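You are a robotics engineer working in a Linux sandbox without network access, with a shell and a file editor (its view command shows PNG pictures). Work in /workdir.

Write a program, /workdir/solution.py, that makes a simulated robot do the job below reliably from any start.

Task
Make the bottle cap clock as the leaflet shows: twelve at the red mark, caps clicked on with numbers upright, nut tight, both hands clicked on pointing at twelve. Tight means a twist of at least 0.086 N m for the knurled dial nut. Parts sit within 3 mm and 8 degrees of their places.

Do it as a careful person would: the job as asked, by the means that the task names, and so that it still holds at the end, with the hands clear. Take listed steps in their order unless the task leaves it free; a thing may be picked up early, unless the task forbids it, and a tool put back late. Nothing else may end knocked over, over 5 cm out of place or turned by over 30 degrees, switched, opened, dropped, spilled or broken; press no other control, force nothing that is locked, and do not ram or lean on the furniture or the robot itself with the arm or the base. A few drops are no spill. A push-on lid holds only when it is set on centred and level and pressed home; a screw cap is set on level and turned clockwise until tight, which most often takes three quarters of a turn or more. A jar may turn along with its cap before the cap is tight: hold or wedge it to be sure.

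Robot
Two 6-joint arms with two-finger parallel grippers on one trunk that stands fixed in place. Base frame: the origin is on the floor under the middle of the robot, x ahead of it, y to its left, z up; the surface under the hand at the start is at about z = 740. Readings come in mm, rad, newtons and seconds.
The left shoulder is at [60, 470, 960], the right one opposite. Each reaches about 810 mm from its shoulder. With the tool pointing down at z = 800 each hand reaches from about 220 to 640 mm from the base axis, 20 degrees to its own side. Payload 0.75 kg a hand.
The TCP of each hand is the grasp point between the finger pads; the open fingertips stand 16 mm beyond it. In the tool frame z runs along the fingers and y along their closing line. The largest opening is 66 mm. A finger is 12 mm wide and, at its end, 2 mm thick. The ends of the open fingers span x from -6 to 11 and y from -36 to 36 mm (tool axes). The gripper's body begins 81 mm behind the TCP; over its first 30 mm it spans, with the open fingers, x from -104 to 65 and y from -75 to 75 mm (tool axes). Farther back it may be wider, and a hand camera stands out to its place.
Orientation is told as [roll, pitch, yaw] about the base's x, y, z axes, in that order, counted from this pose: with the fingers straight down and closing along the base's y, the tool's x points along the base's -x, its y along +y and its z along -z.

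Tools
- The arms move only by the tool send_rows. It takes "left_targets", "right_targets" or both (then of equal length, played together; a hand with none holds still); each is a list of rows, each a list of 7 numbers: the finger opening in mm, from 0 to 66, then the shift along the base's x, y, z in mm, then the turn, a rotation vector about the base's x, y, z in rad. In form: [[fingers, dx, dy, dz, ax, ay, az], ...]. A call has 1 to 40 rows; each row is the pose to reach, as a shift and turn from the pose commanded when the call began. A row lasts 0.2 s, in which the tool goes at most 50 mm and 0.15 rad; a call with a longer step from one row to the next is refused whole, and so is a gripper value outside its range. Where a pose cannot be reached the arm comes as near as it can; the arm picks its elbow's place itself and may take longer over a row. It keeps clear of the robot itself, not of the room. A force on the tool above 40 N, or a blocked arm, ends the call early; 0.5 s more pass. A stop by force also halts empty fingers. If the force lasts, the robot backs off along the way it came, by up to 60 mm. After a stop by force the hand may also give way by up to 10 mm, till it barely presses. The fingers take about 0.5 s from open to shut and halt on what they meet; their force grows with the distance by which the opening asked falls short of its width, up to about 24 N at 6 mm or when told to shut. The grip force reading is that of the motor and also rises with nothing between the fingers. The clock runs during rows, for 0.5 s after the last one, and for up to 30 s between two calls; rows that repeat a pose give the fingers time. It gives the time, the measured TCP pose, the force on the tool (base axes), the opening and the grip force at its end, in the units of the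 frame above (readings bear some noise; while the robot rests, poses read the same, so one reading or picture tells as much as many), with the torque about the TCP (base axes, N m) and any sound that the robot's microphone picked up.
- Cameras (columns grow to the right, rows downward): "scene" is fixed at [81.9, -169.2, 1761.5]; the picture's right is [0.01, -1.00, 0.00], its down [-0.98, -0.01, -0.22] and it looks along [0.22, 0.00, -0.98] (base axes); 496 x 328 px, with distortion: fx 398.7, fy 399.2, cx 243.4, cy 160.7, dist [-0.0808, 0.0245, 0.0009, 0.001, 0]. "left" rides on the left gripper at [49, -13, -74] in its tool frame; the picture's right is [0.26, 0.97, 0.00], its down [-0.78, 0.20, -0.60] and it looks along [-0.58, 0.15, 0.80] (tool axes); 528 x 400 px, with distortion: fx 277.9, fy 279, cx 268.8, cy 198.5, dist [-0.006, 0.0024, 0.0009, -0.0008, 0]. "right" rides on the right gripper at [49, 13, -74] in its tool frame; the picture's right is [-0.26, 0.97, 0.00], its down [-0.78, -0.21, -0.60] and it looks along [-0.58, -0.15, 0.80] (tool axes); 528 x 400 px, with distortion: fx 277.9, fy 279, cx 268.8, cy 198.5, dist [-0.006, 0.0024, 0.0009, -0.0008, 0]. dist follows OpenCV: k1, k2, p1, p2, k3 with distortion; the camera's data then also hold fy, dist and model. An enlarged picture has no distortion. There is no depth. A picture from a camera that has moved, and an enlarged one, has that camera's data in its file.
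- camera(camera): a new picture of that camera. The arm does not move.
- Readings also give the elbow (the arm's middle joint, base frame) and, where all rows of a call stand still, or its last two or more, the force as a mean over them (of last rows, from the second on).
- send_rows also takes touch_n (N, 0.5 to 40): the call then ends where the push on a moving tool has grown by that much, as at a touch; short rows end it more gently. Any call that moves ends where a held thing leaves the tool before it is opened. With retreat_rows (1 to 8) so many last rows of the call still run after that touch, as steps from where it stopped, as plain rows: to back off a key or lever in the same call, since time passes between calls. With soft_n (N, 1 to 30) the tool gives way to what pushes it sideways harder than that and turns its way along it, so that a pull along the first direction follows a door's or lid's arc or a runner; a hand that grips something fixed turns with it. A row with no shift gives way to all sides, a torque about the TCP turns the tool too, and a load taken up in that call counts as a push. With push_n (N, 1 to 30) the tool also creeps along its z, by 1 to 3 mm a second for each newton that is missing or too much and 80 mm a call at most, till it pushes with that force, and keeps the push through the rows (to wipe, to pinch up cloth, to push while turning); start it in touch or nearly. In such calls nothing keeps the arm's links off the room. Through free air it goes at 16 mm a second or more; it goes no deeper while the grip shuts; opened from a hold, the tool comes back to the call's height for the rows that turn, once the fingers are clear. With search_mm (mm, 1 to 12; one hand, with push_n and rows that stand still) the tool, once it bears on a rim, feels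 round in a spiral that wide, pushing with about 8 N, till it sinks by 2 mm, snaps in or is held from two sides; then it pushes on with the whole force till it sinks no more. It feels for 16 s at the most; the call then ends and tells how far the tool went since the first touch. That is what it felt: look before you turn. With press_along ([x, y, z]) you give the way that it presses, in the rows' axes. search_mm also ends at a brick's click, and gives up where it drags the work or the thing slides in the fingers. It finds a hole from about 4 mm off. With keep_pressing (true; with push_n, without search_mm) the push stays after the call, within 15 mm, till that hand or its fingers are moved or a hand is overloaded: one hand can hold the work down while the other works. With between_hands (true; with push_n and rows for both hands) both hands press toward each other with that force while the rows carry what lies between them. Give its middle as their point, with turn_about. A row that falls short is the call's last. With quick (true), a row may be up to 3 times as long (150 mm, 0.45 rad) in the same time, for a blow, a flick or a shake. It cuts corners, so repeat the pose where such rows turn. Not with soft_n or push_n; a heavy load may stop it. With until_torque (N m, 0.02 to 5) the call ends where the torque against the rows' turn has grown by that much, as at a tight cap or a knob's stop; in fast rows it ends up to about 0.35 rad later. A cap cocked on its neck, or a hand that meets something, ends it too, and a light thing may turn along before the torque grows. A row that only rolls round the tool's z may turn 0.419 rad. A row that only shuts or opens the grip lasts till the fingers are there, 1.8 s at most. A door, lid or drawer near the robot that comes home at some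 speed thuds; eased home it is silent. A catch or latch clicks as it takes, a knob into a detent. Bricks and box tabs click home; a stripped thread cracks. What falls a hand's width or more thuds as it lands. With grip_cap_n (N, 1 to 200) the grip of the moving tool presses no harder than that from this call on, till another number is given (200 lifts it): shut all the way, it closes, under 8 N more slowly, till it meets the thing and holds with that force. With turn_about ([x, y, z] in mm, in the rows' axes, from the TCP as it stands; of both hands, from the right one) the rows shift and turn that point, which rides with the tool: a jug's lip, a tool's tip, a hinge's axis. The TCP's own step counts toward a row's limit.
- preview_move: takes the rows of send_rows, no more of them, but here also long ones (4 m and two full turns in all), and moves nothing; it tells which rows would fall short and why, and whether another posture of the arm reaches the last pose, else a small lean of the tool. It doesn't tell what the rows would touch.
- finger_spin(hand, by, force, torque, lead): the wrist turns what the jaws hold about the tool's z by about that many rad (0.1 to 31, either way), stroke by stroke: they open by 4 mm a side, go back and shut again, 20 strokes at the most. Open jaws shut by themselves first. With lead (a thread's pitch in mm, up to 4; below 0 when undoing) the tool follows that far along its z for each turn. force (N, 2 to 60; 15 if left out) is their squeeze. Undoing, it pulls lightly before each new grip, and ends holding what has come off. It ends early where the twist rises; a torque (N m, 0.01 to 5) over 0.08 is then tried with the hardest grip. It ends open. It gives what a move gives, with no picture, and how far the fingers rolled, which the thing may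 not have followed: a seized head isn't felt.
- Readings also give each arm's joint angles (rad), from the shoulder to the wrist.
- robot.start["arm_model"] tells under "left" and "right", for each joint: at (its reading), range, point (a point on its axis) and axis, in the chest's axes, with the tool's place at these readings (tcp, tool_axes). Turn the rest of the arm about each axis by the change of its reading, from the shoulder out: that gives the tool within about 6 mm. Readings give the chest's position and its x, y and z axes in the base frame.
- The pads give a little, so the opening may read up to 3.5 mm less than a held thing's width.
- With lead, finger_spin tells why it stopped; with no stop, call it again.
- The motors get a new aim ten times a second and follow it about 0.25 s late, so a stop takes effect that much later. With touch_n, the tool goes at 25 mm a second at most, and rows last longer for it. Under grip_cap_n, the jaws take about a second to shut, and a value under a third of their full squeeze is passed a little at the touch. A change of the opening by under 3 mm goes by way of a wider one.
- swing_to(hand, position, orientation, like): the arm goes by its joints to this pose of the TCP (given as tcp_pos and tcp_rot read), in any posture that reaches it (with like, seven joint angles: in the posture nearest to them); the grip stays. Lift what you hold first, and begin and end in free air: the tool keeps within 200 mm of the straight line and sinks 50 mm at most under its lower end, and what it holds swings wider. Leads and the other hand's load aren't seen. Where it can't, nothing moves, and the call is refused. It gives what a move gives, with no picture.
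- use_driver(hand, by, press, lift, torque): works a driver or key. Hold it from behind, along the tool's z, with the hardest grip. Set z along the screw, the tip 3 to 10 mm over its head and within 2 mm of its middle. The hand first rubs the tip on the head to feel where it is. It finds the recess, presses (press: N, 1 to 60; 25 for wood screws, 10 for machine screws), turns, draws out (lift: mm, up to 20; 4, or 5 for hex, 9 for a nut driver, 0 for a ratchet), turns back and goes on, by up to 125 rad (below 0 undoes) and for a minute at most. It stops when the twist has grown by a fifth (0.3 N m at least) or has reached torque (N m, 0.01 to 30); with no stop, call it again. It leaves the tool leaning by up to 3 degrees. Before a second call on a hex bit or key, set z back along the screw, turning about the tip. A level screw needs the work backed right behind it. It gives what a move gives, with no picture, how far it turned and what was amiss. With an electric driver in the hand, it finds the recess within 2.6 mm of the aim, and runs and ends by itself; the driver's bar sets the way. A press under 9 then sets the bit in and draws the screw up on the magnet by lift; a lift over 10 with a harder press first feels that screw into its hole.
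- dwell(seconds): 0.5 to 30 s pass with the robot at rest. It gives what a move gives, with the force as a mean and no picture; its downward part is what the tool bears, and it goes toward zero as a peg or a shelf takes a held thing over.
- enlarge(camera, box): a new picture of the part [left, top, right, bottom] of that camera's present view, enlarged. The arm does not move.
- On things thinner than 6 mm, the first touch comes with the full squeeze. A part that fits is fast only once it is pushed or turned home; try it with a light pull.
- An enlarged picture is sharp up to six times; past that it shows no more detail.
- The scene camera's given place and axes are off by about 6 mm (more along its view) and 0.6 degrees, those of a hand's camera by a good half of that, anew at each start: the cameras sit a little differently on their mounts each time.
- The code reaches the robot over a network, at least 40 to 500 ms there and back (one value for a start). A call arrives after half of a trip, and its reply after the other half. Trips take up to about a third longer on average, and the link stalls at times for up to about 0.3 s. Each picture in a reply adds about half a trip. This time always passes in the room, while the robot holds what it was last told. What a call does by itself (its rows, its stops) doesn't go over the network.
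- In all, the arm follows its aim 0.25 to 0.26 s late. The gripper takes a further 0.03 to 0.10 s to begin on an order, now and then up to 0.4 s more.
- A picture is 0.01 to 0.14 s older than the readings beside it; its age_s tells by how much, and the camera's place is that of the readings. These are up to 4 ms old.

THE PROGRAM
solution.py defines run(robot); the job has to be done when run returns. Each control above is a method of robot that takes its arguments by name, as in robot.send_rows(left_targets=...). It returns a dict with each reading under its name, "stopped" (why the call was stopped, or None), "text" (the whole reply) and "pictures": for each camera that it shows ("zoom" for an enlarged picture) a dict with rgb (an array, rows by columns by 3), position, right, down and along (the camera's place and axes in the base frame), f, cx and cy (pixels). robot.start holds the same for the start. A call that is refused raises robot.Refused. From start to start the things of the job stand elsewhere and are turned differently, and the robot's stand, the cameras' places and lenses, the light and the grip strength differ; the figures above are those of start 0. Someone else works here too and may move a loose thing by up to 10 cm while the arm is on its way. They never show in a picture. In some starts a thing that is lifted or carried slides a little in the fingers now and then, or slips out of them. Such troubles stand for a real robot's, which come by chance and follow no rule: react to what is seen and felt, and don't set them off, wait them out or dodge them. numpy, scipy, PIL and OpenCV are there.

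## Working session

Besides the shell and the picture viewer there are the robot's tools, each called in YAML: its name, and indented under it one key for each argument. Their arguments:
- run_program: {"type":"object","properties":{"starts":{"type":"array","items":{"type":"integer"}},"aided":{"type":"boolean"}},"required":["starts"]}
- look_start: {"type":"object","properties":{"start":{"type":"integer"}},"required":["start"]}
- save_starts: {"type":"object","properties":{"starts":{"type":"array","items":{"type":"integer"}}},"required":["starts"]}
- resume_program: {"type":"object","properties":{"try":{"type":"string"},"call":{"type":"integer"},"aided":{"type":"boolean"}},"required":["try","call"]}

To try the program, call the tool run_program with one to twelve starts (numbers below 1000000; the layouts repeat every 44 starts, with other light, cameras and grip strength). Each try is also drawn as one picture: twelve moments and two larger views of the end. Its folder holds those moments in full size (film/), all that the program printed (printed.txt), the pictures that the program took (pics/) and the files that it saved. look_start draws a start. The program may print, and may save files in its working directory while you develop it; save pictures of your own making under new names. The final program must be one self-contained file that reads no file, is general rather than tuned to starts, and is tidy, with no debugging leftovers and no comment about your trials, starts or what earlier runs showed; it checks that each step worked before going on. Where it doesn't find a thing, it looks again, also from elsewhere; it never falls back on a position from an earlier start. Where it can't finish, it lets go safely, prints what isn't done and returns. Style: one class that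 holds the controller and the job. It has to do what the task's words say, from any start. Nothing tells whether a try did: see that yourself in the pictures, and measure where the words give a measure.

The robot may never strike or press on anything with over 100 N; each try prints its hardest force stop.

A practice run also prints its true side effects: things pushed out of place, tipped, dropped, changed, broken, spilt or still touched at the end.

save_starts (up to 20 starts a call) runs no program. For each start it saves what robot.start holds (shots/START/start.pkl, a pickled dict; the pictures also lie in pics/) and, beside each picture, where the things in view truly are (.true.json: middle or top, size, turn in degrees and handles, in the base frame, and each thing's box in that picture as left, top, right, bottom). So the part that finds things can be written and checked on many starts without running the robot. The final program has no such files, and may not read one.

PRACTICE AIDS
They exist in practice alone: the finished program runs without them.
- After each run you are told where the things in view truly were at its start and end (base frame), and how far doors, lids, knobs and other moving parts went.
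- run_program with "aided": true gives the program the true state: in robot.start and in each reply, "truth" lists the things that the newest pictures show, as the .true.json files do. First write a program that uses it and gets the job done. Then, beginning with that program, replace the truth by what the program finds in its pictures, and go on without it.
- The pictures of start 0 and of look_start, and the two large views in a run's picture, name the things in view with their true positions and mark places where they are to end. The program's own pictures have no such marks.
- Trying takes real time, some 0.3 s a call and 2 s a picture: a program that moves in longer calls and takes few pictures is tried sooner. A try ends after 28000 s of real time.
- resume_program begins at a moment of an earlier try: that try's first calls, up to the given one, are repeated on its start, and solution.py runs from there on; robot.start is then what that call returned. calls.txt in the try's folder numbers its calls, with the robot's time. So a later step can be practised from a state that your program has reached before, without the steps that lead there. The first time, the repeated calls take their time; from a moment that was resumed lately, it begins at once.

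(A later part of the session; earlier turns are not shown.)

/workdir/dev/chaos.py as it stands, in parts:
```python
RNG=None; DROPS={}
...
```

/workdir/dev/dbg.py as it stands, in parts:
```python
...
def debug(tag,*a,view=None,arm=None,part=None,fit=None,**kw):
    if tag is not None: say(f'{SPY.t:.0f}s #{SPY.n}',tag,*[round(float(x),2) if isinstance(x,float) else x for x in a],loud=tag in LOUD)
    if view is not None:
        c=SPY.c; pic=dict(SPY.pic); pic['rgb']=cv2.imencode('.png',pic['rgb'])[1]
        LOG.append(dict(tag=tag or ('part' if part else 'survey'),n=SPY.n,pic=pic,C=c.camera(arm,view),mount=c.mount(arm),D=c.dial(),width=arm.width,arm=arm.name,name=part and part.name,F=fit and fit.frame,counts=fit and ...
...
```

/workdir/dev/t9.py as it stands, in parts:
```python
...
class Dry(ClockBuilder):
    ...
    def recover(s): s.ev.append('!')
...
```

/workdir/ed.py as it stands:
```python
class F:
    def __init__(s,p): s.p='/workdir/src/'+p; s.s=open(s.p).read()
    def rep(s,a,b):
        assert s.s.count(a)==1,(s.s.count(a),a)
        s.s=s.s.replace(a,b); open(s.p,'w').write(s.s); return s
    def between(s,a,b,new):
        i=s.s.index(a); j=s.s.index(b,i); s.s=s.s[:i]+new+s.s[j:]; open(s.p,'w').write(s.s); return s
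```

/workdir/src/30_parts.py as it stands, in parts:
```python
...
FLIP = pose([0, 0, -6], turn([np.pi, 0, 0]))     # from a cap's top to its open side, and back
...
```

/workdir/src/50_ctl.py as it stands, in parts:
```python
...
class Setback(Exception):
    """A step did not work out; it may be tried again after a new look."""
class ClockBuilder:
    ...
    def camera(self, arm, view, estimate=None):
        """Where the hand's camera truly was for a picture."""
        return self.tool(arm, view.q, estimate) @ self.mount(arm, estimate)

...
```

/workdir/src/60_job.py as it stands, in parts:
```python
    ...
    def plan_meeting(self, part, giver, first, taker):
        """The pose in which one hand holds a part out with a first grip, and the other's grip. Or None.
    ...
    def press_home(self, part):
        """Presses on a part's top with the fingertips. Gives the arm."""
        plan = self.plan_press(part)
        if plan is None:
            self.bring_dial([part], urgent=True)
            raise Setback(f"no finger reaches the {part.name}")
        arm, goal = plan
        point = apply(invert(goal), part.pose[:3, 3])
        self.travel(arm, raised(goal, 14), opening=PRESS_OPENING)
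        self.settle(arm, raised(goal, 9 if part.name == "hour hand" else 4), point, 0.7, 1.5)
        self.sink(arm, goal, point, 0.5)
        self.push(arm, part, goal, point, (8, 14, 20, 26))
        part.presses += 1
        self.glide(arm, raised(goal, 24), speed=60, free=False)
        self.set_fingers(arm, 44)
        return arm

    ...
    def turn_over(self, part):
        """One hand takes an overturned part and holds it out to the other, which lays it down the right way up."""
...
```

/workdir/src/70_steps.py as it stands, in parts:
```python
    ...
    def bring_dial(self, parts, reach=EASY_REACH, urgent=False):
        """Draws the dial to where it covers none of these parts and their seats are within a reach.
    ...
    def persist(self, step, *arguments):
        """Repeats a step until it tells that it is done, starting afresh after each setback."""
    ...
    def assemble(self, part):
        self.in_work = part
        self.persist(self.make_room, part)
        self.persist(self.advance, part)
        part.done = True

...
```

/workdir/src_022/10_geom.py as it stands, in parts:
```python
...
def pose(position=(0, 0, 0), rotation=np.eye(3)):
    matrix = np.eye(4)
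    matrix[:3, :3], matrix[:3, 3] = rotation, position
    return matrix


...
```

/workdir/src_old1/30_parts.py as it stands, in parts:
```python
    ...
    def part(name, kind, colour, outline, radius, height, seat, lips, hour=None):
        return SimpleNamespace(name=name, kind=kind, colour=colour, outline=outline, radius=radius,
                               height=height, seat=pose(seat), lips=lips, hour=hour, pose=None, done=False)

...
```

```bash
cd /workdir && python3 - <<'EOF'
from ed import F
f=F('60_job.py')
f.between('''        if plan is None:
            self.bring_dial([part], urgent=True)
            raise Setback(f"no hand can take the overturned''','''        debug('turn over\'''','''        meeting = None
        if plan is not None:
            giver, first, _ = plan
            taker = next(arm for arm in self.arms if arm is not giver)
            meeting = self.plan_meeting(part, giver, first, taker)
        if meeting is None:
            self.bring_dial([part], urgent=True)
            raise Setback(f"the hands cannot turn the {part.name} over")
        where, grip = meeting
''')
s=open('dev/chaos.py').read()
a=s.index('def body(')
s=s[:a]+'''class Enough(BaseException): pass
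_send=ClockBuilder.send
def _sd(c,*a,**k):
    if SPY.t>CAP_T: raise Enough()
    return _send(c,*a,**k)
ClockBuilder.send=_sd
_aside=ClockBuilder.lay_aside
def _as(c,arm):
    if FORCE: arm.part.fell=True
    _aside(c,arm)
ClockBuilder.lay_aside=_as
FORCE=False; CAP_T=1700; CAPS=False
def truth_of(c,p):
    r=c.robot.camera(camera='scene'); key=p.name.split()[0] if p.kind=='hand' else ' '+p.name
    debug('  truth',[(t['centre'],t['yaw'],t['tilt']) for t in r.get('truth',[]) if key in t['name']])
def body(c,rb):
    global RNG,FORCE
    n=int(os.getcwd().split('start')[-1].split('_')[0]); RNG=np.random.default_rng(n)
    try:
        c.persist(c.prepare)
        for p in c.parts[0 if CAPS else 12:]:
            if n%2 and p.kind in('nut','hand') and not CAPS:
                c.in_work=p; c.persist(c.make_room,p); p.pose=p.pose@FLIP; FORCE=True
                try: c.turn_over(p)
                except Setback as e: debug('SETBACK forced',e); c.recover()
                FORCE=False; p.fell=True; truth_of(c,p)
            elif not p.hour: DROPS[p.name]=1 if CAPS else 0 if n%2 else 2
            try: c.assemble(p); debug('END',p.name,'done') if not p.hour else 0
            except Setback as e:
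                debug('END',p.name,'FAILED',e)
                with suppress(Setback): c.recover()
            if not p.hour: truth_of(c,p)
        c.persist(c.withdraw)
    except Enough: debug('END','time')
LOUD=('END',)
'''
open('dev/chaos.py','w').write(s)
EOF
./mk.sh dev/dbg.py dev/chaos.py; rm -f trace.txt; sed -n '/def turn_over/,/def back_off/p' src/60_job.py
```

```text
    def turn_over(self, part):
        """One hand takes an overturned part and holds it out to the other, which lays it down the right way up."""
        plan = self.plan(part, [(0, raised(part.pose, 30))], anywhere=True)
        meeting = None
        if plan is not None:
            giver, first, _ = plan
            taker = next(arm for arm in self.arms if arm is not giver)
            meeting = self.plan_meeting(part, giver, first, taker)
        if meeting is None:
            self.bring_dial([part], urgent=True)
            raise Setback(f"the hands cannot turn the {part.name} over")
        where, grip = meeting
        debug('turn over', part.name, giver.name)
        self.pick(giver, part, first)
        self.rise(giver)
        self.see_held(giver)
        self.glide(giver, raised(self.tool(giver), 70), where @ invert(giver.held))
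        self.settle(giver, where @ invert(giver.held), TIP, 3, 3)
        taker.parked, where = False, self.tool(giver) @ giver.held
        self.glide(taker, drawn_back(where, grip, 110), opening=56)
        for back, reach, spread in ((50, 20, (3, 6, 0.06)), (22, 8, (2, 3, 0.04)), (0, 3, (2, 1, 0.02))):
            if back:
                self.glide(taker, drawn_back(where, grip, back), speed=80)
            else:
                self.close_in(taker, where, grip, width_at(part, grip) + (11 if part.hour else 18), 0)
            seen = self.see_part(taker, part, where, reach, np.pi if part.hour and back == 50 else 0.3, spread)
            debug('  off', seen is not None and (self.tool(giver) @ giver.held)[:3, 3] - seen[:3, 3])
            if seen is not None:
                grip = pose(rotation=about_z(-yaw_of(invert(where) @ seen) * (part.kind != "hand"))) @ grip
                where = seen
        self.close_in(taker, where, grip, None, 0)
        self.grasp(taker, part, where)
        taker.taken_from, giver.part = giver.taken_from @ FLIP, None
        self.back_off(giver)
        self.lay_aside(taker)

    def back_off(self, arm):
```

run_program:
  starts: [133,55,71,61,47,44,178,182,186,192]
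  aided: true

```text
start 133: the program ran to its end; ended at 1547 s after 749 calls; force stops 0; side effects: none; picture: runs/023_start133/film.png
truly, at the start (base frame, mm): clock dial middle [480.0, -110.0, 773.0], turned -90.0 degrees; brass washer middle [458.0, 194.0, 758.0], turned 90.0 degrees; number one cap middle [476.0, -282.0, 760.0], turned -70.0 degrees; number two cap middle [544.0, 62.0, 760.0], turned -125.0 degrees; number three cap middle [476.0, -347.0, 760.0], turned -82.0 degrees; number four cap middle [404.0, 61.0, 760.0], turned -35.0 degrees; number five cap middle [544.0, 127.0, 760.0], turned -105.0 degrees; number six cap middle [546.0, -282.0, 760.0], turned -60.0 degrees; number seven cap middle [404.0, 126.0, 760.0], turned -150.0 degrees; number eight cap middle [546.0, -347.0, 760.0], turned -78.0 degrees; number nine cap middle [474.0, 61.0, 760.0], turned -115.0 degrees; number ten cap middle [406.0, -283.0, 760.0], turned -50.0 degrees; number eleven cap middle [406.0, -348.0, 760.0], turned -98.0 degrees; number twelve cap middle [474.0, 126.0, 760.0], turned -135.0 degrees; knurled dial nut middle [528.0, 195.0, 758.0], turned 90.0 degrees; hour hand middle [432.0, -416.0, 760.0], turned -90.0 degrees
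truly, at the end (base frame, mm): clock dial middle [445.0, -80.0, 773.0], turned -93.0 degrees; number one cap middle [476.0, -282.0, 760.0], turned -70.0 degrees; number two cap middle [544.0, 62.0, 760.0], turned -125.0 degrees; number three cap middle [476.0, -347.0, 760.0], turned -82.0 degrees; number four cap middle [404.0, 61.0, 760.0], turned -35.0 degrees; number five cap middle [544.0, 127.0, 760.0], turned -105.0 degrees; number six cap middle [546.0, -282.0, 760.0], turned -60.0 degrees; number seven cap middle [404.0, 126.0, 760.0], turned -150.0 degrees; number eight cap middle [546.0, -347.0, 760.0], turned -78.0 degrees; number nine cap middle [474.0, 62.0, 760.0], turned -115.0 degrees; number ten cap middle [406.0, -283.0, 760.0], turned -50.0 degrees; number eleven cap middle [406.0, -348.0, 760.0], turned -98.0 degrees; number twelve cap middle [474.0, 127.0, 760.0], turned -135.0 degrees; knurled dial nut middle [445.0, -80.0, 780.0], turned 66.0 degrees; hour hand middle [461.0, -81.0, 787.0], turned -93.0 degrees; minute hand middle [410.0, -52.0, 777.0], turned 162.0 degrees
378s #172 END washer done
1030s #500 END nut done
1317s #647 END hour hand done
1534s #744 END minute hand FAILED no arm can carry the minute hand to its place

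start 55: the program ran to its end; ended at 1325 s after 729 calls; force stops 1, the hardest at 41 N; side effects: none; picture: runs/023_start55/film.png
truly, at the start (base frame, mm): clock dial middle [418.0, -125.0, 773.0], turned -91.0 degrees; brass washer middle [405.0, 181.0, 758.0], turned 89.0 degrees; number one cap middle [409.0, -297.0, 760.0], turned -71.0 degrees; number two cap middle [486.0, 46.0, 760.0], turned -126.0 degrees; number three cap middle [407.0, -361.0, 760.0], turned -83.0 degrees; number four cap middle [347.0, 49.0, 760.0], turned -36.0 degrees; number five cap middle [488.0, 111.0, 760.0], turned -106.0 degrees; number six cap middle [479.0, -298.0, 760.0], turned -61.0 degrees; number seven cap middle [348.0, 114.0, 760.0], turned -151.0 degrees; number eight cap middle [477.0, -363.0, 760.0], turned -79.0 degrees; number nine cap middle [416.0, 47.0, 760.0], turned -116.0 degrees; number ten cap middle [339.0, -295.0, 760.0], turned -51.0 degrees; number eleven cap middle [337.0, -360.0, 760.0], turned -99.0 degrees; number twelve cap middle [418.0, 112.0, 760.0], turned -136.0 degrees; knurled dial nut middle [475.0, 179.0, 758.0], turned 89.0 degrees; hour hand middle [362.0, -428.0, 760.0], turned -91.0 degrees
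truly, at the end (base frame, mm): clock dial middle [387.0, -107.0, 773.0], turned -94.0 degrees; number one cap middle [409.0, -297.0, 760.0], turned -71.0 degrees; number two cap middle [487.0, 46.0, 760.0], turned -126.0 degrees; number three cap middle [407.0, -362.0, 760.0], turned -83.0 degrees; number four cap middle [347.0, 49.0, 760.0], turned -36.0 degrees; number five cap middle [488.0, 111.0, 760.0], turned -106.0 degrees; number six cap middle [479.0, -298.0, 760.0], turned -61.0 degrees; number seven cap middle [348.0, 114.0, 760.0], turned -151.0 degrees; number eight cap middle [477.0, -363.0, 760.0], turned -79.0 degrees; number nine cap middle [417.0, 47.0, 760.0], turned -116.0 degrees; number ten cap middle [339.0, -295.0, 760.0], turned -51.0 degrees; number eleven cap middle [337.0, -360.0, 760.0], turned -99.0 degrees; number twelve cap middle [418.0, 112.0, 760.0], turned -136.0 degrees; knurled dial nut middle [387.0, -107.0, 780.0], turned 44.0 degrees; hour hand middle [403.0, -107.0, 787.0], turned -92.0 degrees; minute hand middle [354.0, -77.0, 777.0], turned 160.0 degrees
301s #165 END washer done
885s #490 END nut done
1111s #617 END hour hand done
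1313s #724 END minute hand FAILED no arm can carry the minute hand to its place

start 71: the program ran to its end; ended at 1161 s after 710 calls; force stops 0; side effects: none; picture: runs/023_start71/film.png
truly, at the start (base frame, mm): clock dial middle [426.0, -127.0, 773.0], turned -87.0 degrees; brass washer middle [455.0, 180.0, 758.0], turned 90.0 degrees; number one cap middle [470.0, -297.0, 760.0], turned -70.0 degrees; number two cap middle [540.0, 47.0, 760.0], turned -125.0 degrees; number three cap middle [470.0, -362.0, 760.0], turned -82.0 degrees; number four cap middle [400.0, 47.0, 760.0], turned -35.0 degrees; number five cap middle [540.0, 112.0, 760.0], turned -105.0 degrees; number six cap middle [540.0, -297.0, 760.0], turned -60.0 degrees; number seven cap middle [400.0, 112.0, 760.0], turned -150.0 degrees; number eight cap middle [540.0, -362.0, 760.0], turned -78.0 degrees; number nine cap middle [470.0, 47.0, 760.0], turned -115.0 degrees; number ten cap middle [400.0, -297.0, 760.0], turned -50.0 degrees; number eleven cap middle [400.0, -362.0, 760.0], turned -98.0 degrees; number twelve cap middle [470.0, 112.0, 760.0], turned -135.0 degrees; knurled dial nut middle [525.0, 180.0, 758.0], turned 90.0 degrees; hour hand middle [426.0, -430.0, 760.0], turned -90.0 degrees
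truly, at the end (base frame, mm): clock dial middle [409.0, -82.0, 773.0], turned -88.0 degrees; number one cap middle [470.0, -297.0, 760.0], turned -70.0 degrees; number two cap middle [540.0, 47.0, 760.0], turned -125.0 degrees; number three cap middle [470.0, -362.0, 760.0], turned -82.0 degrees; number four cap middle [400.0, 48.0, 760.0], turned -34.0 degrees; number five cap middle [540.0, 112.0, 760.0], turned -105.0 degrees; number six cap middle [540.0, -297.0, 760.0], turned -60.0 degrees; number seven cap middle [400.0, 112.0, 760.0], turned -150.0 degrees; number eight cap middle [540.0, -362.0, 760.0], turned -78.0 degrees; number nine cap middle [470.0, 47.0, 760.0], turned -115.0 degrees; number ten cap middle [400.0, -297.0, 760.0], turned -50.0 degrees; number eleven cap middle [400.0, -362.0, 760.0], turned -98.0 degrees; number twelve cap middle [470.0, 112.0, 760.0], turned -135.0 degrees; knurled dial nut middle [409.0, -82.0, 780.0], turned 70.0 degrees; hour hand middle [425.0, -82.0, 787.0], turned -88.0 degrees; minute hand middle [436.0, -81.0, 793.0], turned -88.0 degrees
298s #165 END washer done
856s #506 END nut done
1091s #657 END hour hand done
1155s #706 END minute hand done

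start 61: the program ran to its end; ended at 1272 s after 781 calls; force stops 0; side effects: none; picture: runs/023_start61/film.png
truly, at the start (base frame, mm): clock dial middle [377.0, -30.0, 773.0], turned -89.0 degrees; brass washer middle [354.0, 274.0, 758.0], turned 91.0 degrees; number one cap middle [374.0, -202.0, 760.0], turned -69.0 degrees; number two cap middle [440.0, 142.0, 760.0], turned -124.0 degrees; number three cap middle [374.0, -267.0, 760.0], turned -81.0 degrees; number four cap middle [300.0, 141.0, 760.0], turned -34.0 degrees; number five cap middle [440.0, 207.0, 760.0], turned -104.0 degrees; number six cap middle [444.0, -202.0, 760.0], turned -59.0 degrees; number seven cap middle [300.0, 206.0, 760.0], turned -149.0 degrees; number eight cap middle [444.0, -267.0, 760.0], turned -77.0 degrees; number nine cap middle [370.0, 141.0, 760.0], turned -114.0 degrees; number ten cap middle [304.0, -203.0, 760.0], turned -49.0 degrees; number eleven cap middle [304.0, -268.0, 760.0], turned -97.0 degrees; number twelve cap middle [370.0, 206.0, 760.0], turned -134.0 degrees; knurled dial nut middle [424.0, 275.0, 758.0], turned 91.0 degrees; hour hand middle [331.0, -336.0, 760.0], turned -89.0 degrees
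truly, at the end (base frame, mm): clock dial middle [357.0, -53.0, 773.0], turned -92.0 degrees; number one cap middle [374.0, -203.0, 760.0], turned -69.0 degrees; number two cap middle [440.0, 142.0, 760.0], turned -124.0 degrees; number three cap middle [374.0, -268.0, 760.0], turned -81.0 degrees; number four cap middle [300.0, 141.0, 760.0], turned -34.0 degrees; number five cap middle [440.0, 207.0, 760.0], turned -104.0 degrees; number six cap middle [444.0, -202.0, 760.0], turned -59.0 degrees; number seven cap middle [300.0, 206.0, 760.0], turned -149.0 degrees; number eight cap middle [444.0, -267.0, 760.0], turned -77.0 degrees; number nine cap middle [370.0, 141.0, 760.0], turned -114.0 degrees; number ten cap middle [304.0, -203.0, 760.0], turned -49.0 degrees; number eleven cap middle [304.0, -268.0, 760.0], turned -97.0 degrees; number twelve cap middle [370.0, 206.0, 760.0], turned -134.0 degrees; knurled dial nut middle [357.0, -53.0, 780.0], turned 48.0 degrees; hour hand middle [373.0, -54.0, 787.0], turned -93.0 degrees; minute hand middle [384.0, -54.0, 793.0], turned -93.0 degrees
221s #134 END washer done
753s #458 END nut done
1033s #639 END hour hand done
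1264s #777 END minute hand done

start 47: the program ran to its end; ended at 1694 s after 854 calls; force stops 0; side effects: none; picture: runs/023_start47/film.png
truly, at the start (base frame, mm): clock dial middle [520.0, -13.0, 773.0], turned -89.0 degrees; brass washer middle [497.0, 292.0, 758.0], turned 91.0 degrees; number one cap middle [516.0, -185.0, 760.0], turned -69.0 degrees; number two cap middle [583.0, 159.0, 760.0], turned -124.0 degrees; number three cap middle [517.0, -250.0, 760.0], turned -81.0 degrees; number four cap middle [443.0, 158.0, 760.0], turned -34.0 degrees; number five cap middle [582.0, 224.0, 760.0], turned -104.0 degrees; number six cap middle [586.0, -185.0, 760.0], turned -59.0 degrees; number seven cap middle [442.0, 223.0, 760.0], turned -149.0 degrees; number eight cap middle [587.0, -250.0, 760.0], turned -77.0 degrees; number nine cap middle [513.0, 159.0, 760.0], turned -114.0 degrees; number ten cap middle [446.0, -186.0, 760.0], turned -49.0 degrees; number eleven cap middle [447.0, -251.0, 760.0], turned -97.0 degrees; number twelve cap middle [512.0, 224.0, 760.0], turned -134.0 degrees; knurled dial nut middle [567.0, 292.0, 758.0], turned 91.0 degrees; hour hand middle [474.0, -319.0, 760.0], turned -89.0 degrees
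truly, at the end (base frame, mm): clock dial middle [458.0, -74.0, 773.0], turned -72.0 degrees; number two cap middle [583.0, 159.0, 760.0], turned -124.0 degrees; number three cap middle [517.0, -250.0, 760.0], turned -81.0 degrees; number four cap middle [443.0, 158.0, 760.0], turned -34.0 degrees; number six cap middle [586.0, -185.0, 760.0], turned -59.0 degrees; number seven cap middle [442.0, 223.0, 760.0], turned -149.0 degrees; number eight cap middle [587.0, -250.0, 760.0], turned -77.0 degrees; number nine cap middle [513.0, 159.0, 760.0], turned -114.0 degrees; number ten cap middle [444.0, -185.0, 760.0], turned -101.0 degrees; number eleven cap middle [447.0, -251.0, 760.0], turned -97.0 degrees; number twelve cap middle [512.0, 224.0, 760.0], turned -134.0 degrees; knurled dial nut middle [458.0, -74.0, 780.0], turned 72.0 degrees; hour hand middle [473.0, -69.0, 787.0], turned -73.0 degrees; minute hand middle [425.0, -62.0, 777.0], turned -179.0 degrees; teal t-shirt middle [709.0, -528.0, 776.0], its own corners (two of the hem, then the upper outer ends) [[705.0, -449.0, 745.0], [713.0, -521.0, 745.0], [611.0, -577.0, 745.0], [786.0, -473.0, 745.0]], the middle of its top edge [686.0, -612.0, 749.0], 20% lying open; shirt basket middle [700.0, -525.0, 765.0], turned -180.0 degrees
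338s #161 END washer done
1059s #535 END nut done
1418s #724 END hour hand done
1680s #849 END minute hand FAILED no arm can carry the minute hand to its place

start 44: the program ran to its end; ended at 1702 s after 890 calls; force stops 0; side effects: none; picture: runs/023_start44/film.png
truly, at the start (base frame, mm): clock dial middle [376.0, -126.0, 773.0], turned -89.0 degrees; brass washer middle [353.0, 179.0, 758.0], turned 91.0 degrees; number one cap middle [373.0, -298.0, 760.0], turned -69.0 degrees; number two cap middle [440.0, 47.0, 760.0], turned -124.0 degrees; number three cap middle [374.0, -363.0, 760.0], turned -81.0 degrees; number four cap middle [300.0, 46.0, 760.0], turned -34.0 degrees; number five cap middle [439.0, 112.0, 760.0], turned -104.0 degrees; number six cap middle [443.0, -297.0, 760.0], turned -59.0 degrees; number seven cap middle [299.0, 111.0, 760.0], turned -149.0 degrees; number eight cap middle [444.0, -362.0, 760.0], turned -77.0 degrees; number nine cap middle [370.0, 46.0, 760.0], turned -114.0 degrees; number ten cap middle [303.0, -298.0, 760.0], turned -49.0 degrees; number eleven cap middle [304.0, -363.0, 760.0], turned -97.0 degrees; number twelve cap middle [369.0, 111.0, 760.0], turned -134.0 degrees; knurled dial nut middle [423.0, 180.0, 758.0], turned 91.0 degrees; hour hand middle [331.0, -431.0, 760.0], turned -89.0 degrees
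truly, at the end (base frame, mm): clock dial middle [349.0, -125.0, 773.0], turned -88.0 degrees; brass washer middle [349.0, -125.0, 776.0], turned 145.0 degrees; number one cap middle [375.0, -302.0, 760.0], turned -70.0 degrees; number three cap middle [375.0, -367.0, 760.0], turned -82.0 degrees; number four cap middle [304.0, 42.0, 760.0], turned -35.0 degrees; number six cap middle [445.0, -302.0, 760.0], turned -60.0 degrees; number seven cap middle [304.0, 107.0, 760.0], turned -150.0 degrees; number eight cap middle [445.0, -367.0, 760.0], turned -78.0 degrees; number nine cap middle [374.0, 42.0, 760.0], turned -115.0 degrees; number ten cap middle [305.0, -302.0, 760.0], turned -50.0 degrees; number eleven cap middle [305.0, -367.0, 760.0], turned -98.0 degrees; number twelve cap middle [374.0, 107.0, 760.0], turned -135.0 degrees; knurled dial nut middle [421.0, 183.0, 759.0], turned 30.0 degrees; hour hand middle [331.0, -435.0, 760.0], turned -90.0 degrees; minute hand middle [437.0, -435.0, 760.0], turned -89.0 degrees; clock project board middle [359.0, -130.0, 751.0], turned -90.0 degrees
572s #287 END washer done
1701s #890 END time

start 178: the program ran to its end; ended at 1119 s after 691 calls; force stops 0; side effects: none; picture: runs/023_start178/film.png
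truly, at the start (base frame, mm): clock dial middle [459.0, -7.0, 773.0], turned -90.0 degrees; brass washer middle [439.0, 298.0, 758.0], turned 90.0 degrees; number one cap middle [454.0, -179.0, 760.0], turned -70.0 degrees; number two cap middle [524.0, 165.0, 760.0], turned -125.0 degrees; number three cap middle [454.0, -244.0, 760.0], turned -82.0 degrees; number four cap middle [384.0, 165.0, 760.0], turned -35.0 degrees; number five cap middle [524.0, 230.0, 760.0], turned -105.0 degrees; number six cap middle [524.0, -179.0, 760.0], turned -60.0 degrees; number seven cap middle [384.0, 230.0, 760.0], turned -150.0 degrees; number eight cap middle [524.0, -244.0, 760.0], turned -78.0 degrees; number nine cap middle [454.0, 165.0, 760.0], turned -115.0 degrees; number ten cap middle [384.0, -179.0, 760.0], turned -50.0 degrees; number eleven cap middle [384.0, -244.0, 760.0], turned -98.0 degrees; number twelve cap middle [454.0, 230.0, 760.0], turned -135.0 degrees; knurled dial nut middle [509.0, 298.0, 758.0], turned 90.0 degrees; hour hand middle [410.0, -312.0, 760.0], turned -90.0 degrees
truly, at the end (base frame, mm): clock dial middle [411.0, -57.0, 773.0], turned -82.0 degrees; brass washer middle [411.0, -57.0, 776.0], turned 121.0 degrees; number one cap middle [454.0, -179.0, 760.0], turned -70.0 degrees; number two cap middle [524.0, 165.0, 760.0], turned -125.0 degrees; number three cap middle [465.0, -241.0, 759.0], turned -84.0 degrees; number four cap middle [384.0, 165.0, 760.0], turned -35.0 degrees; number five cap middle [524.0, 230.0, 760.0], turned -105.0 degrees; number six cap middle [524.0, -179.0, 760.0], turned -60.0 degrees; number seven cap middle [384.0, 230.0, 760.0], turned -150.0 degrees; number eight cap middle [524.0,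 -244.0, 760.0], turned -78.0 degrees; number nine cap middle [454.0, 165.0, 760.0], turned -115.0 degrees; number ten cap middle [381.0, -179.0, 760.0], turned -110.0 degrees; number eleven cap middle [384.0, -243.0, 760.0], turned -98.0 degrees; number twelve cap middle [454.0, 230.0, 760.0], turned -135.0 degrees; knurled dial nut middle [411.0, -57.0, 780.0], turned 148.0 degrees; hour hand middle [427.0, -55.0, 787.0], turned -82.0 degrees
351s #208 END washer done
817s #484 END nut done
992s #608 END hour hand done
1106s #686 END minute hand done

start 182: the program ran to its end; ended at 1701 s after 1006 calls; force stops 0; side effects: clock hour is still touched; clock minute is still touched; picture: runs/023_start182/film.png
truly, at the start (base frame, mm): clock dial middle [461.0, -73.0, 773.0], turned -91.0 degrees; brass washer middle [446.0, 232.0, 758.0], turned 89.0 degrees; number one cap middle [454.0, -245.0, 760.0], turned -71.0 degrees; number two cap middle [529.0, 98.0, 760.0], turned -126.0 degrees; number three cap middle [453.0, -310.0, 760.0], turned -83.0 degrees; number four cap middle [389.0, 100.0, 760.0], turned -36.0 degrees; number five cap middle [530.0, 163.0, 760.0], turned -106.0 degrees; number six cap middle [524.0, -246.0, 760.0], turned -61.0 degrees; number seven cap middle [390.0, 165.0, 760.0], turned -151.0 degrees; number eight cap middle [523.0, -311.0, 760.0], turned -79.0 degrees; number nine cap middle [459.0, 99.0, 760.0], turned -116.0 degrees; number ten cap middle [384.0, -244.0, 760.0], turned -51.0 degrees; number eleven cap middle [383.0, -309.0, 760.0], turned -99.0 degrees; number twelve cap middle [460.0, 164.0, 760.0], turned -136.0 degrees; knurled dial nut middle [516.0, 231.0, 758.0], turned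 89.0 degrees; hour hand middle [408.0, -377.0, 760.0], turned -91.0 degrees
truly, at the end (base frame, mm): clock dial middle [415.0, -64.0, 773.0], turned -89.0 degrees; brass washer middle [378.0, 23.0, 750.0], turned 123.0 degrees; number one cap middle [454.0, -245.0, 760.0], turned -71.0 degrees; number two cap middle [529.0, 98.0, 760.0], turned -126.0 degrees; number four cap middle [389.0, 100.0, 760.0], turned -36.0 degrees; number five cap middle [530.0, 163.0, 760.0], turned -106.0 degrees; number seven cap middle [390.0, 165.0, 760.0], turned -151.0 degrees; number nine cap middle [456.0, 99.0, 760.0], turned -126.0 degrees; number twelve cap middle [470.0, 196.0, 752.0], turned 152.0 degrees; knurled dial nut middle [463.0, 71.0, 752.0], turned 58.0 degrees; hour hand middle [431.0, -64.0, 787.0], turned -89.0 degrees; minute hand middle [443.0, -63.0, 793.0], turned -89.0 degrees; clock project board middle [441.0, -73.0, 751.0], turned -91.0 degrees; clock leaflet middle [747.0, 9.0, 873.0], turned -87.0 degrees
763s #417 END washer FAILED the washer is not where it was
1390s #777 END nut FAILED the nut does not stay in its place
1537s #887 END hour hand done
1701s #1006 END time

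start 186: the program ran to its end; ended at 1297 s after 759 calls; force stops 0; side effects: none; picture: runs/023_start186/film.png
truly, at the start (base frame, mm): clock dial middle [420.0, -58.0, 773.0], turned -89.0 degrees; brass washer middle [396.0, 246.0, 758.0], turned 91.0 degrees; number one cap middle [418.0, -230.0, 760.0], turned -69.0 degrees; number two cap middle [483.0, 115.0, 760.0], turned -124.0 degrees; number three cap middle [419.0, -295.0, 760.0], turned -81.0 degrees; number four cap middle [343.0, 113.0, 760.0], turned -34.0 degrees; number five cap middle [482.0, 180.0, 760.0], turned -104.0 degrees; number six cap middle [488.0, -229.0, 760.0], turned -59.0 degrees; number seven cap middle [342.0, 178.0, 760.0], turned -149.0 degrees; number eight cap middle [489.0, -294.0, 760.0], turned -77.0 degrees; number nine cap middle [413.0, 114.0, 760.0], turned -114.0 degrees; number ten cap middle [348.0, -231.0, 760.0], turned -49.0 degrees; number eleven cap middle [349.0, -296.0, 760.0], turned -97.0 degrees; number twelve cap middle [412.0, 179.0, 760.0], turned -134.0 degrees; knurled dial nut middle [466.0, 247.0, 758.0], turned 91.0 degrees; hour hand middle [376.0, -364.0, 760.0], turned -89.0 degrees
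truly, at the end (base frame, mm): clock dial middle [417.0, -34.0, 773.0], turned -94.0 degrees; number one cap middle [418.0, -230.0, 760.0], turned -69.0 degrees; number two cap middle [483.0, 115.0, 760.0], turned -124.0 degrees; number three cap middle [419.0, -295.0, 760.0], turned -81.0 degrees; number four cap middle [343.0, 113.0, 760.0], turned -34.0 degrees; number five cap middle [482.0, 180.0, 760.0], turned -104.0 degrees; number six cap middle [488.0, -232.0, 760.0], turned -59.0 degrees; number seven cap middle [342.0, 178.0, 760.0], turned -149.0 degrees; number eight cap middle [489.0, -294.0, 760.0], turned -78.0 degrees; number nine cap middle [413.0, 114.0, 760.0], turned -114.0 degrees; number ten cap middle [348.0, -231.0, 760.0], turned -49.0 degrees; number eleven cap middle [349.0, -296.0, 760.0], turned -97.0 degrees; number twelve cap middle [412.0, 179.0, 760.0], turned -134.0 degrees; knurled dial nut middle [417.0, -34.0, 780.0], turned -22.0 degrees; hour hand middle [433.0, -35.0, 787.0], turned -94.0 degrees; minute hand middle [444.0, -35.0, 793.0], turned -94.0 degrees
348s #206 END washer done
778s #459 END nut done
1063s #614 END hour hand done
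1289s #755 END minute hand done

start 192: the program ran to its end; ended at 825 s after 439 calls; force stops 0; side effects: none; picture: runs/023_start192/film.png
truly, at the start (base frame, mm): clock dial middle [375.0, -25.0, 773.0], turned -90.0 degrees; brass washer middle [355.0, 280.0, 758.0], turned 90.0 degrees; number one cap middle [370.0, -197.0, 760.0], turned -70.0 degrees; number two cap middle [440.0, 147.0, 760.0], turned -125.0 degrees; number three cap middle [370.0, -262.0, 760.0], turned -82.0 degrees; number four cap middle [300.0, 147.0, 760.0], turned -35.0 degrees; number five cap middle [440.0, 212.0, 760.0], turned -105.0 degrees; number six cap middle [440.0, -197.0, 760.0], turned -60.0 degrees; number seven cap middle [300.0, 212.0, 760.0], turned -150.0 degrees; number eight cap middle [440.0, -262.0, 760.0], turned -78.0 degrees; number nine cap middle [370.0, 147.0, 760.0], turned -115.0 degrees; number ten cap middle [300.0, -197.0, 760.0], turned -50.0 degrees; number eleven cap middle [300.0, -262.0, 760.0], turned -98.0 degrees; number twelve cap middle [370.0, 212.0, 760.0], turned -135.0 degrees; knurled dial nut middle [425.0, 280.0, 758.0], turned 90.0 degrees; hour hand middle [326.0, -330.0, 760.0], turned -90.0 degrees
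truly, at the end (base frame, mm): clock dial middle [361.0, 7.0, 773.0], turned -91.0 degrees; number one cap middle [370.0, -197.0, 760.0], turned -70.0 degrees; number two cap middle [440.0, 147.0, 760.0], turned -125.0 degrees; number three cap middle [371.0, -261.0, 760.0], turned -81.0 degrees; number four cap middle [300.0, 147.0, 760.0], turned -35.0 degrees; number five cap middle [440.0, 212.0, 760.0], turned -105.0 degrees; number six cap middle [440.0, -197.0, 760.0], turned -60.0 degrees; number seven cap middle [300.0, 212.0, 760.0], turned -150.0 degrees; number eight cap middle [440.0, -262.0, 760.0], turned -78.0 degrees; number nine cap middle [370.0, 147.0, 760.0], turned -115.0 degrees; number ten cap middle [300.0, -197.0, 760.0], turned -50.0 degrees; number eleven cap middle [299.0, -255.0, 762.0], turned -92.0 degrees; number twelve cap middle [370.0, 212.0, 760.0], turned -135.0 degrees; knurled dial nut middle [378.0, 119.0, 778.0], turned 88.0 degrees; hour hand middle [377.0, 6.0, 787.0], turned -90.0 degrees; minute hand middle [400.0, -100.0, 778.0], turned -77.0 degrees
334s #167 END washer FAILED no arm can carry the washer to its place
506s #262 END nut FAILED no arm can carry the nut to its place
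671s #354 END hour hand done
815s #434 END minute hand FAILED no arm can carry the minute hand to its place
```

```bash
cd /workdir; ls; wc -l src/*.py; ls runs | tail -30
```

```text
dev
ed.py
mk.sh
mont.py
pics
res.sh
runs
shots
solution.py
src
src_019
src_021
src_022
src_old1
start0
v
   154 src/10_geom.py
   307 src/20_vision.py
   231 src/30_parts.py
    58 src/40_fingers.py
   351 src/50_ctl.py
   641 src/60_job.py
   190 src/70_steps.py
  1932 total
020_start2
020_start4
020_start5
020_start7
021_start133
021_start135
021_start136
021_start143
021_start144
021_start145
021_start152
021_start164
022_start133
022_start178
022_start182
022_start186
022_start192
022_start195
022_start203
022_start213
023_start133
023_start178
023_start182
023_start186
023_start192
023_start44
023_start47
023_start55
023_start61
023_start71
```

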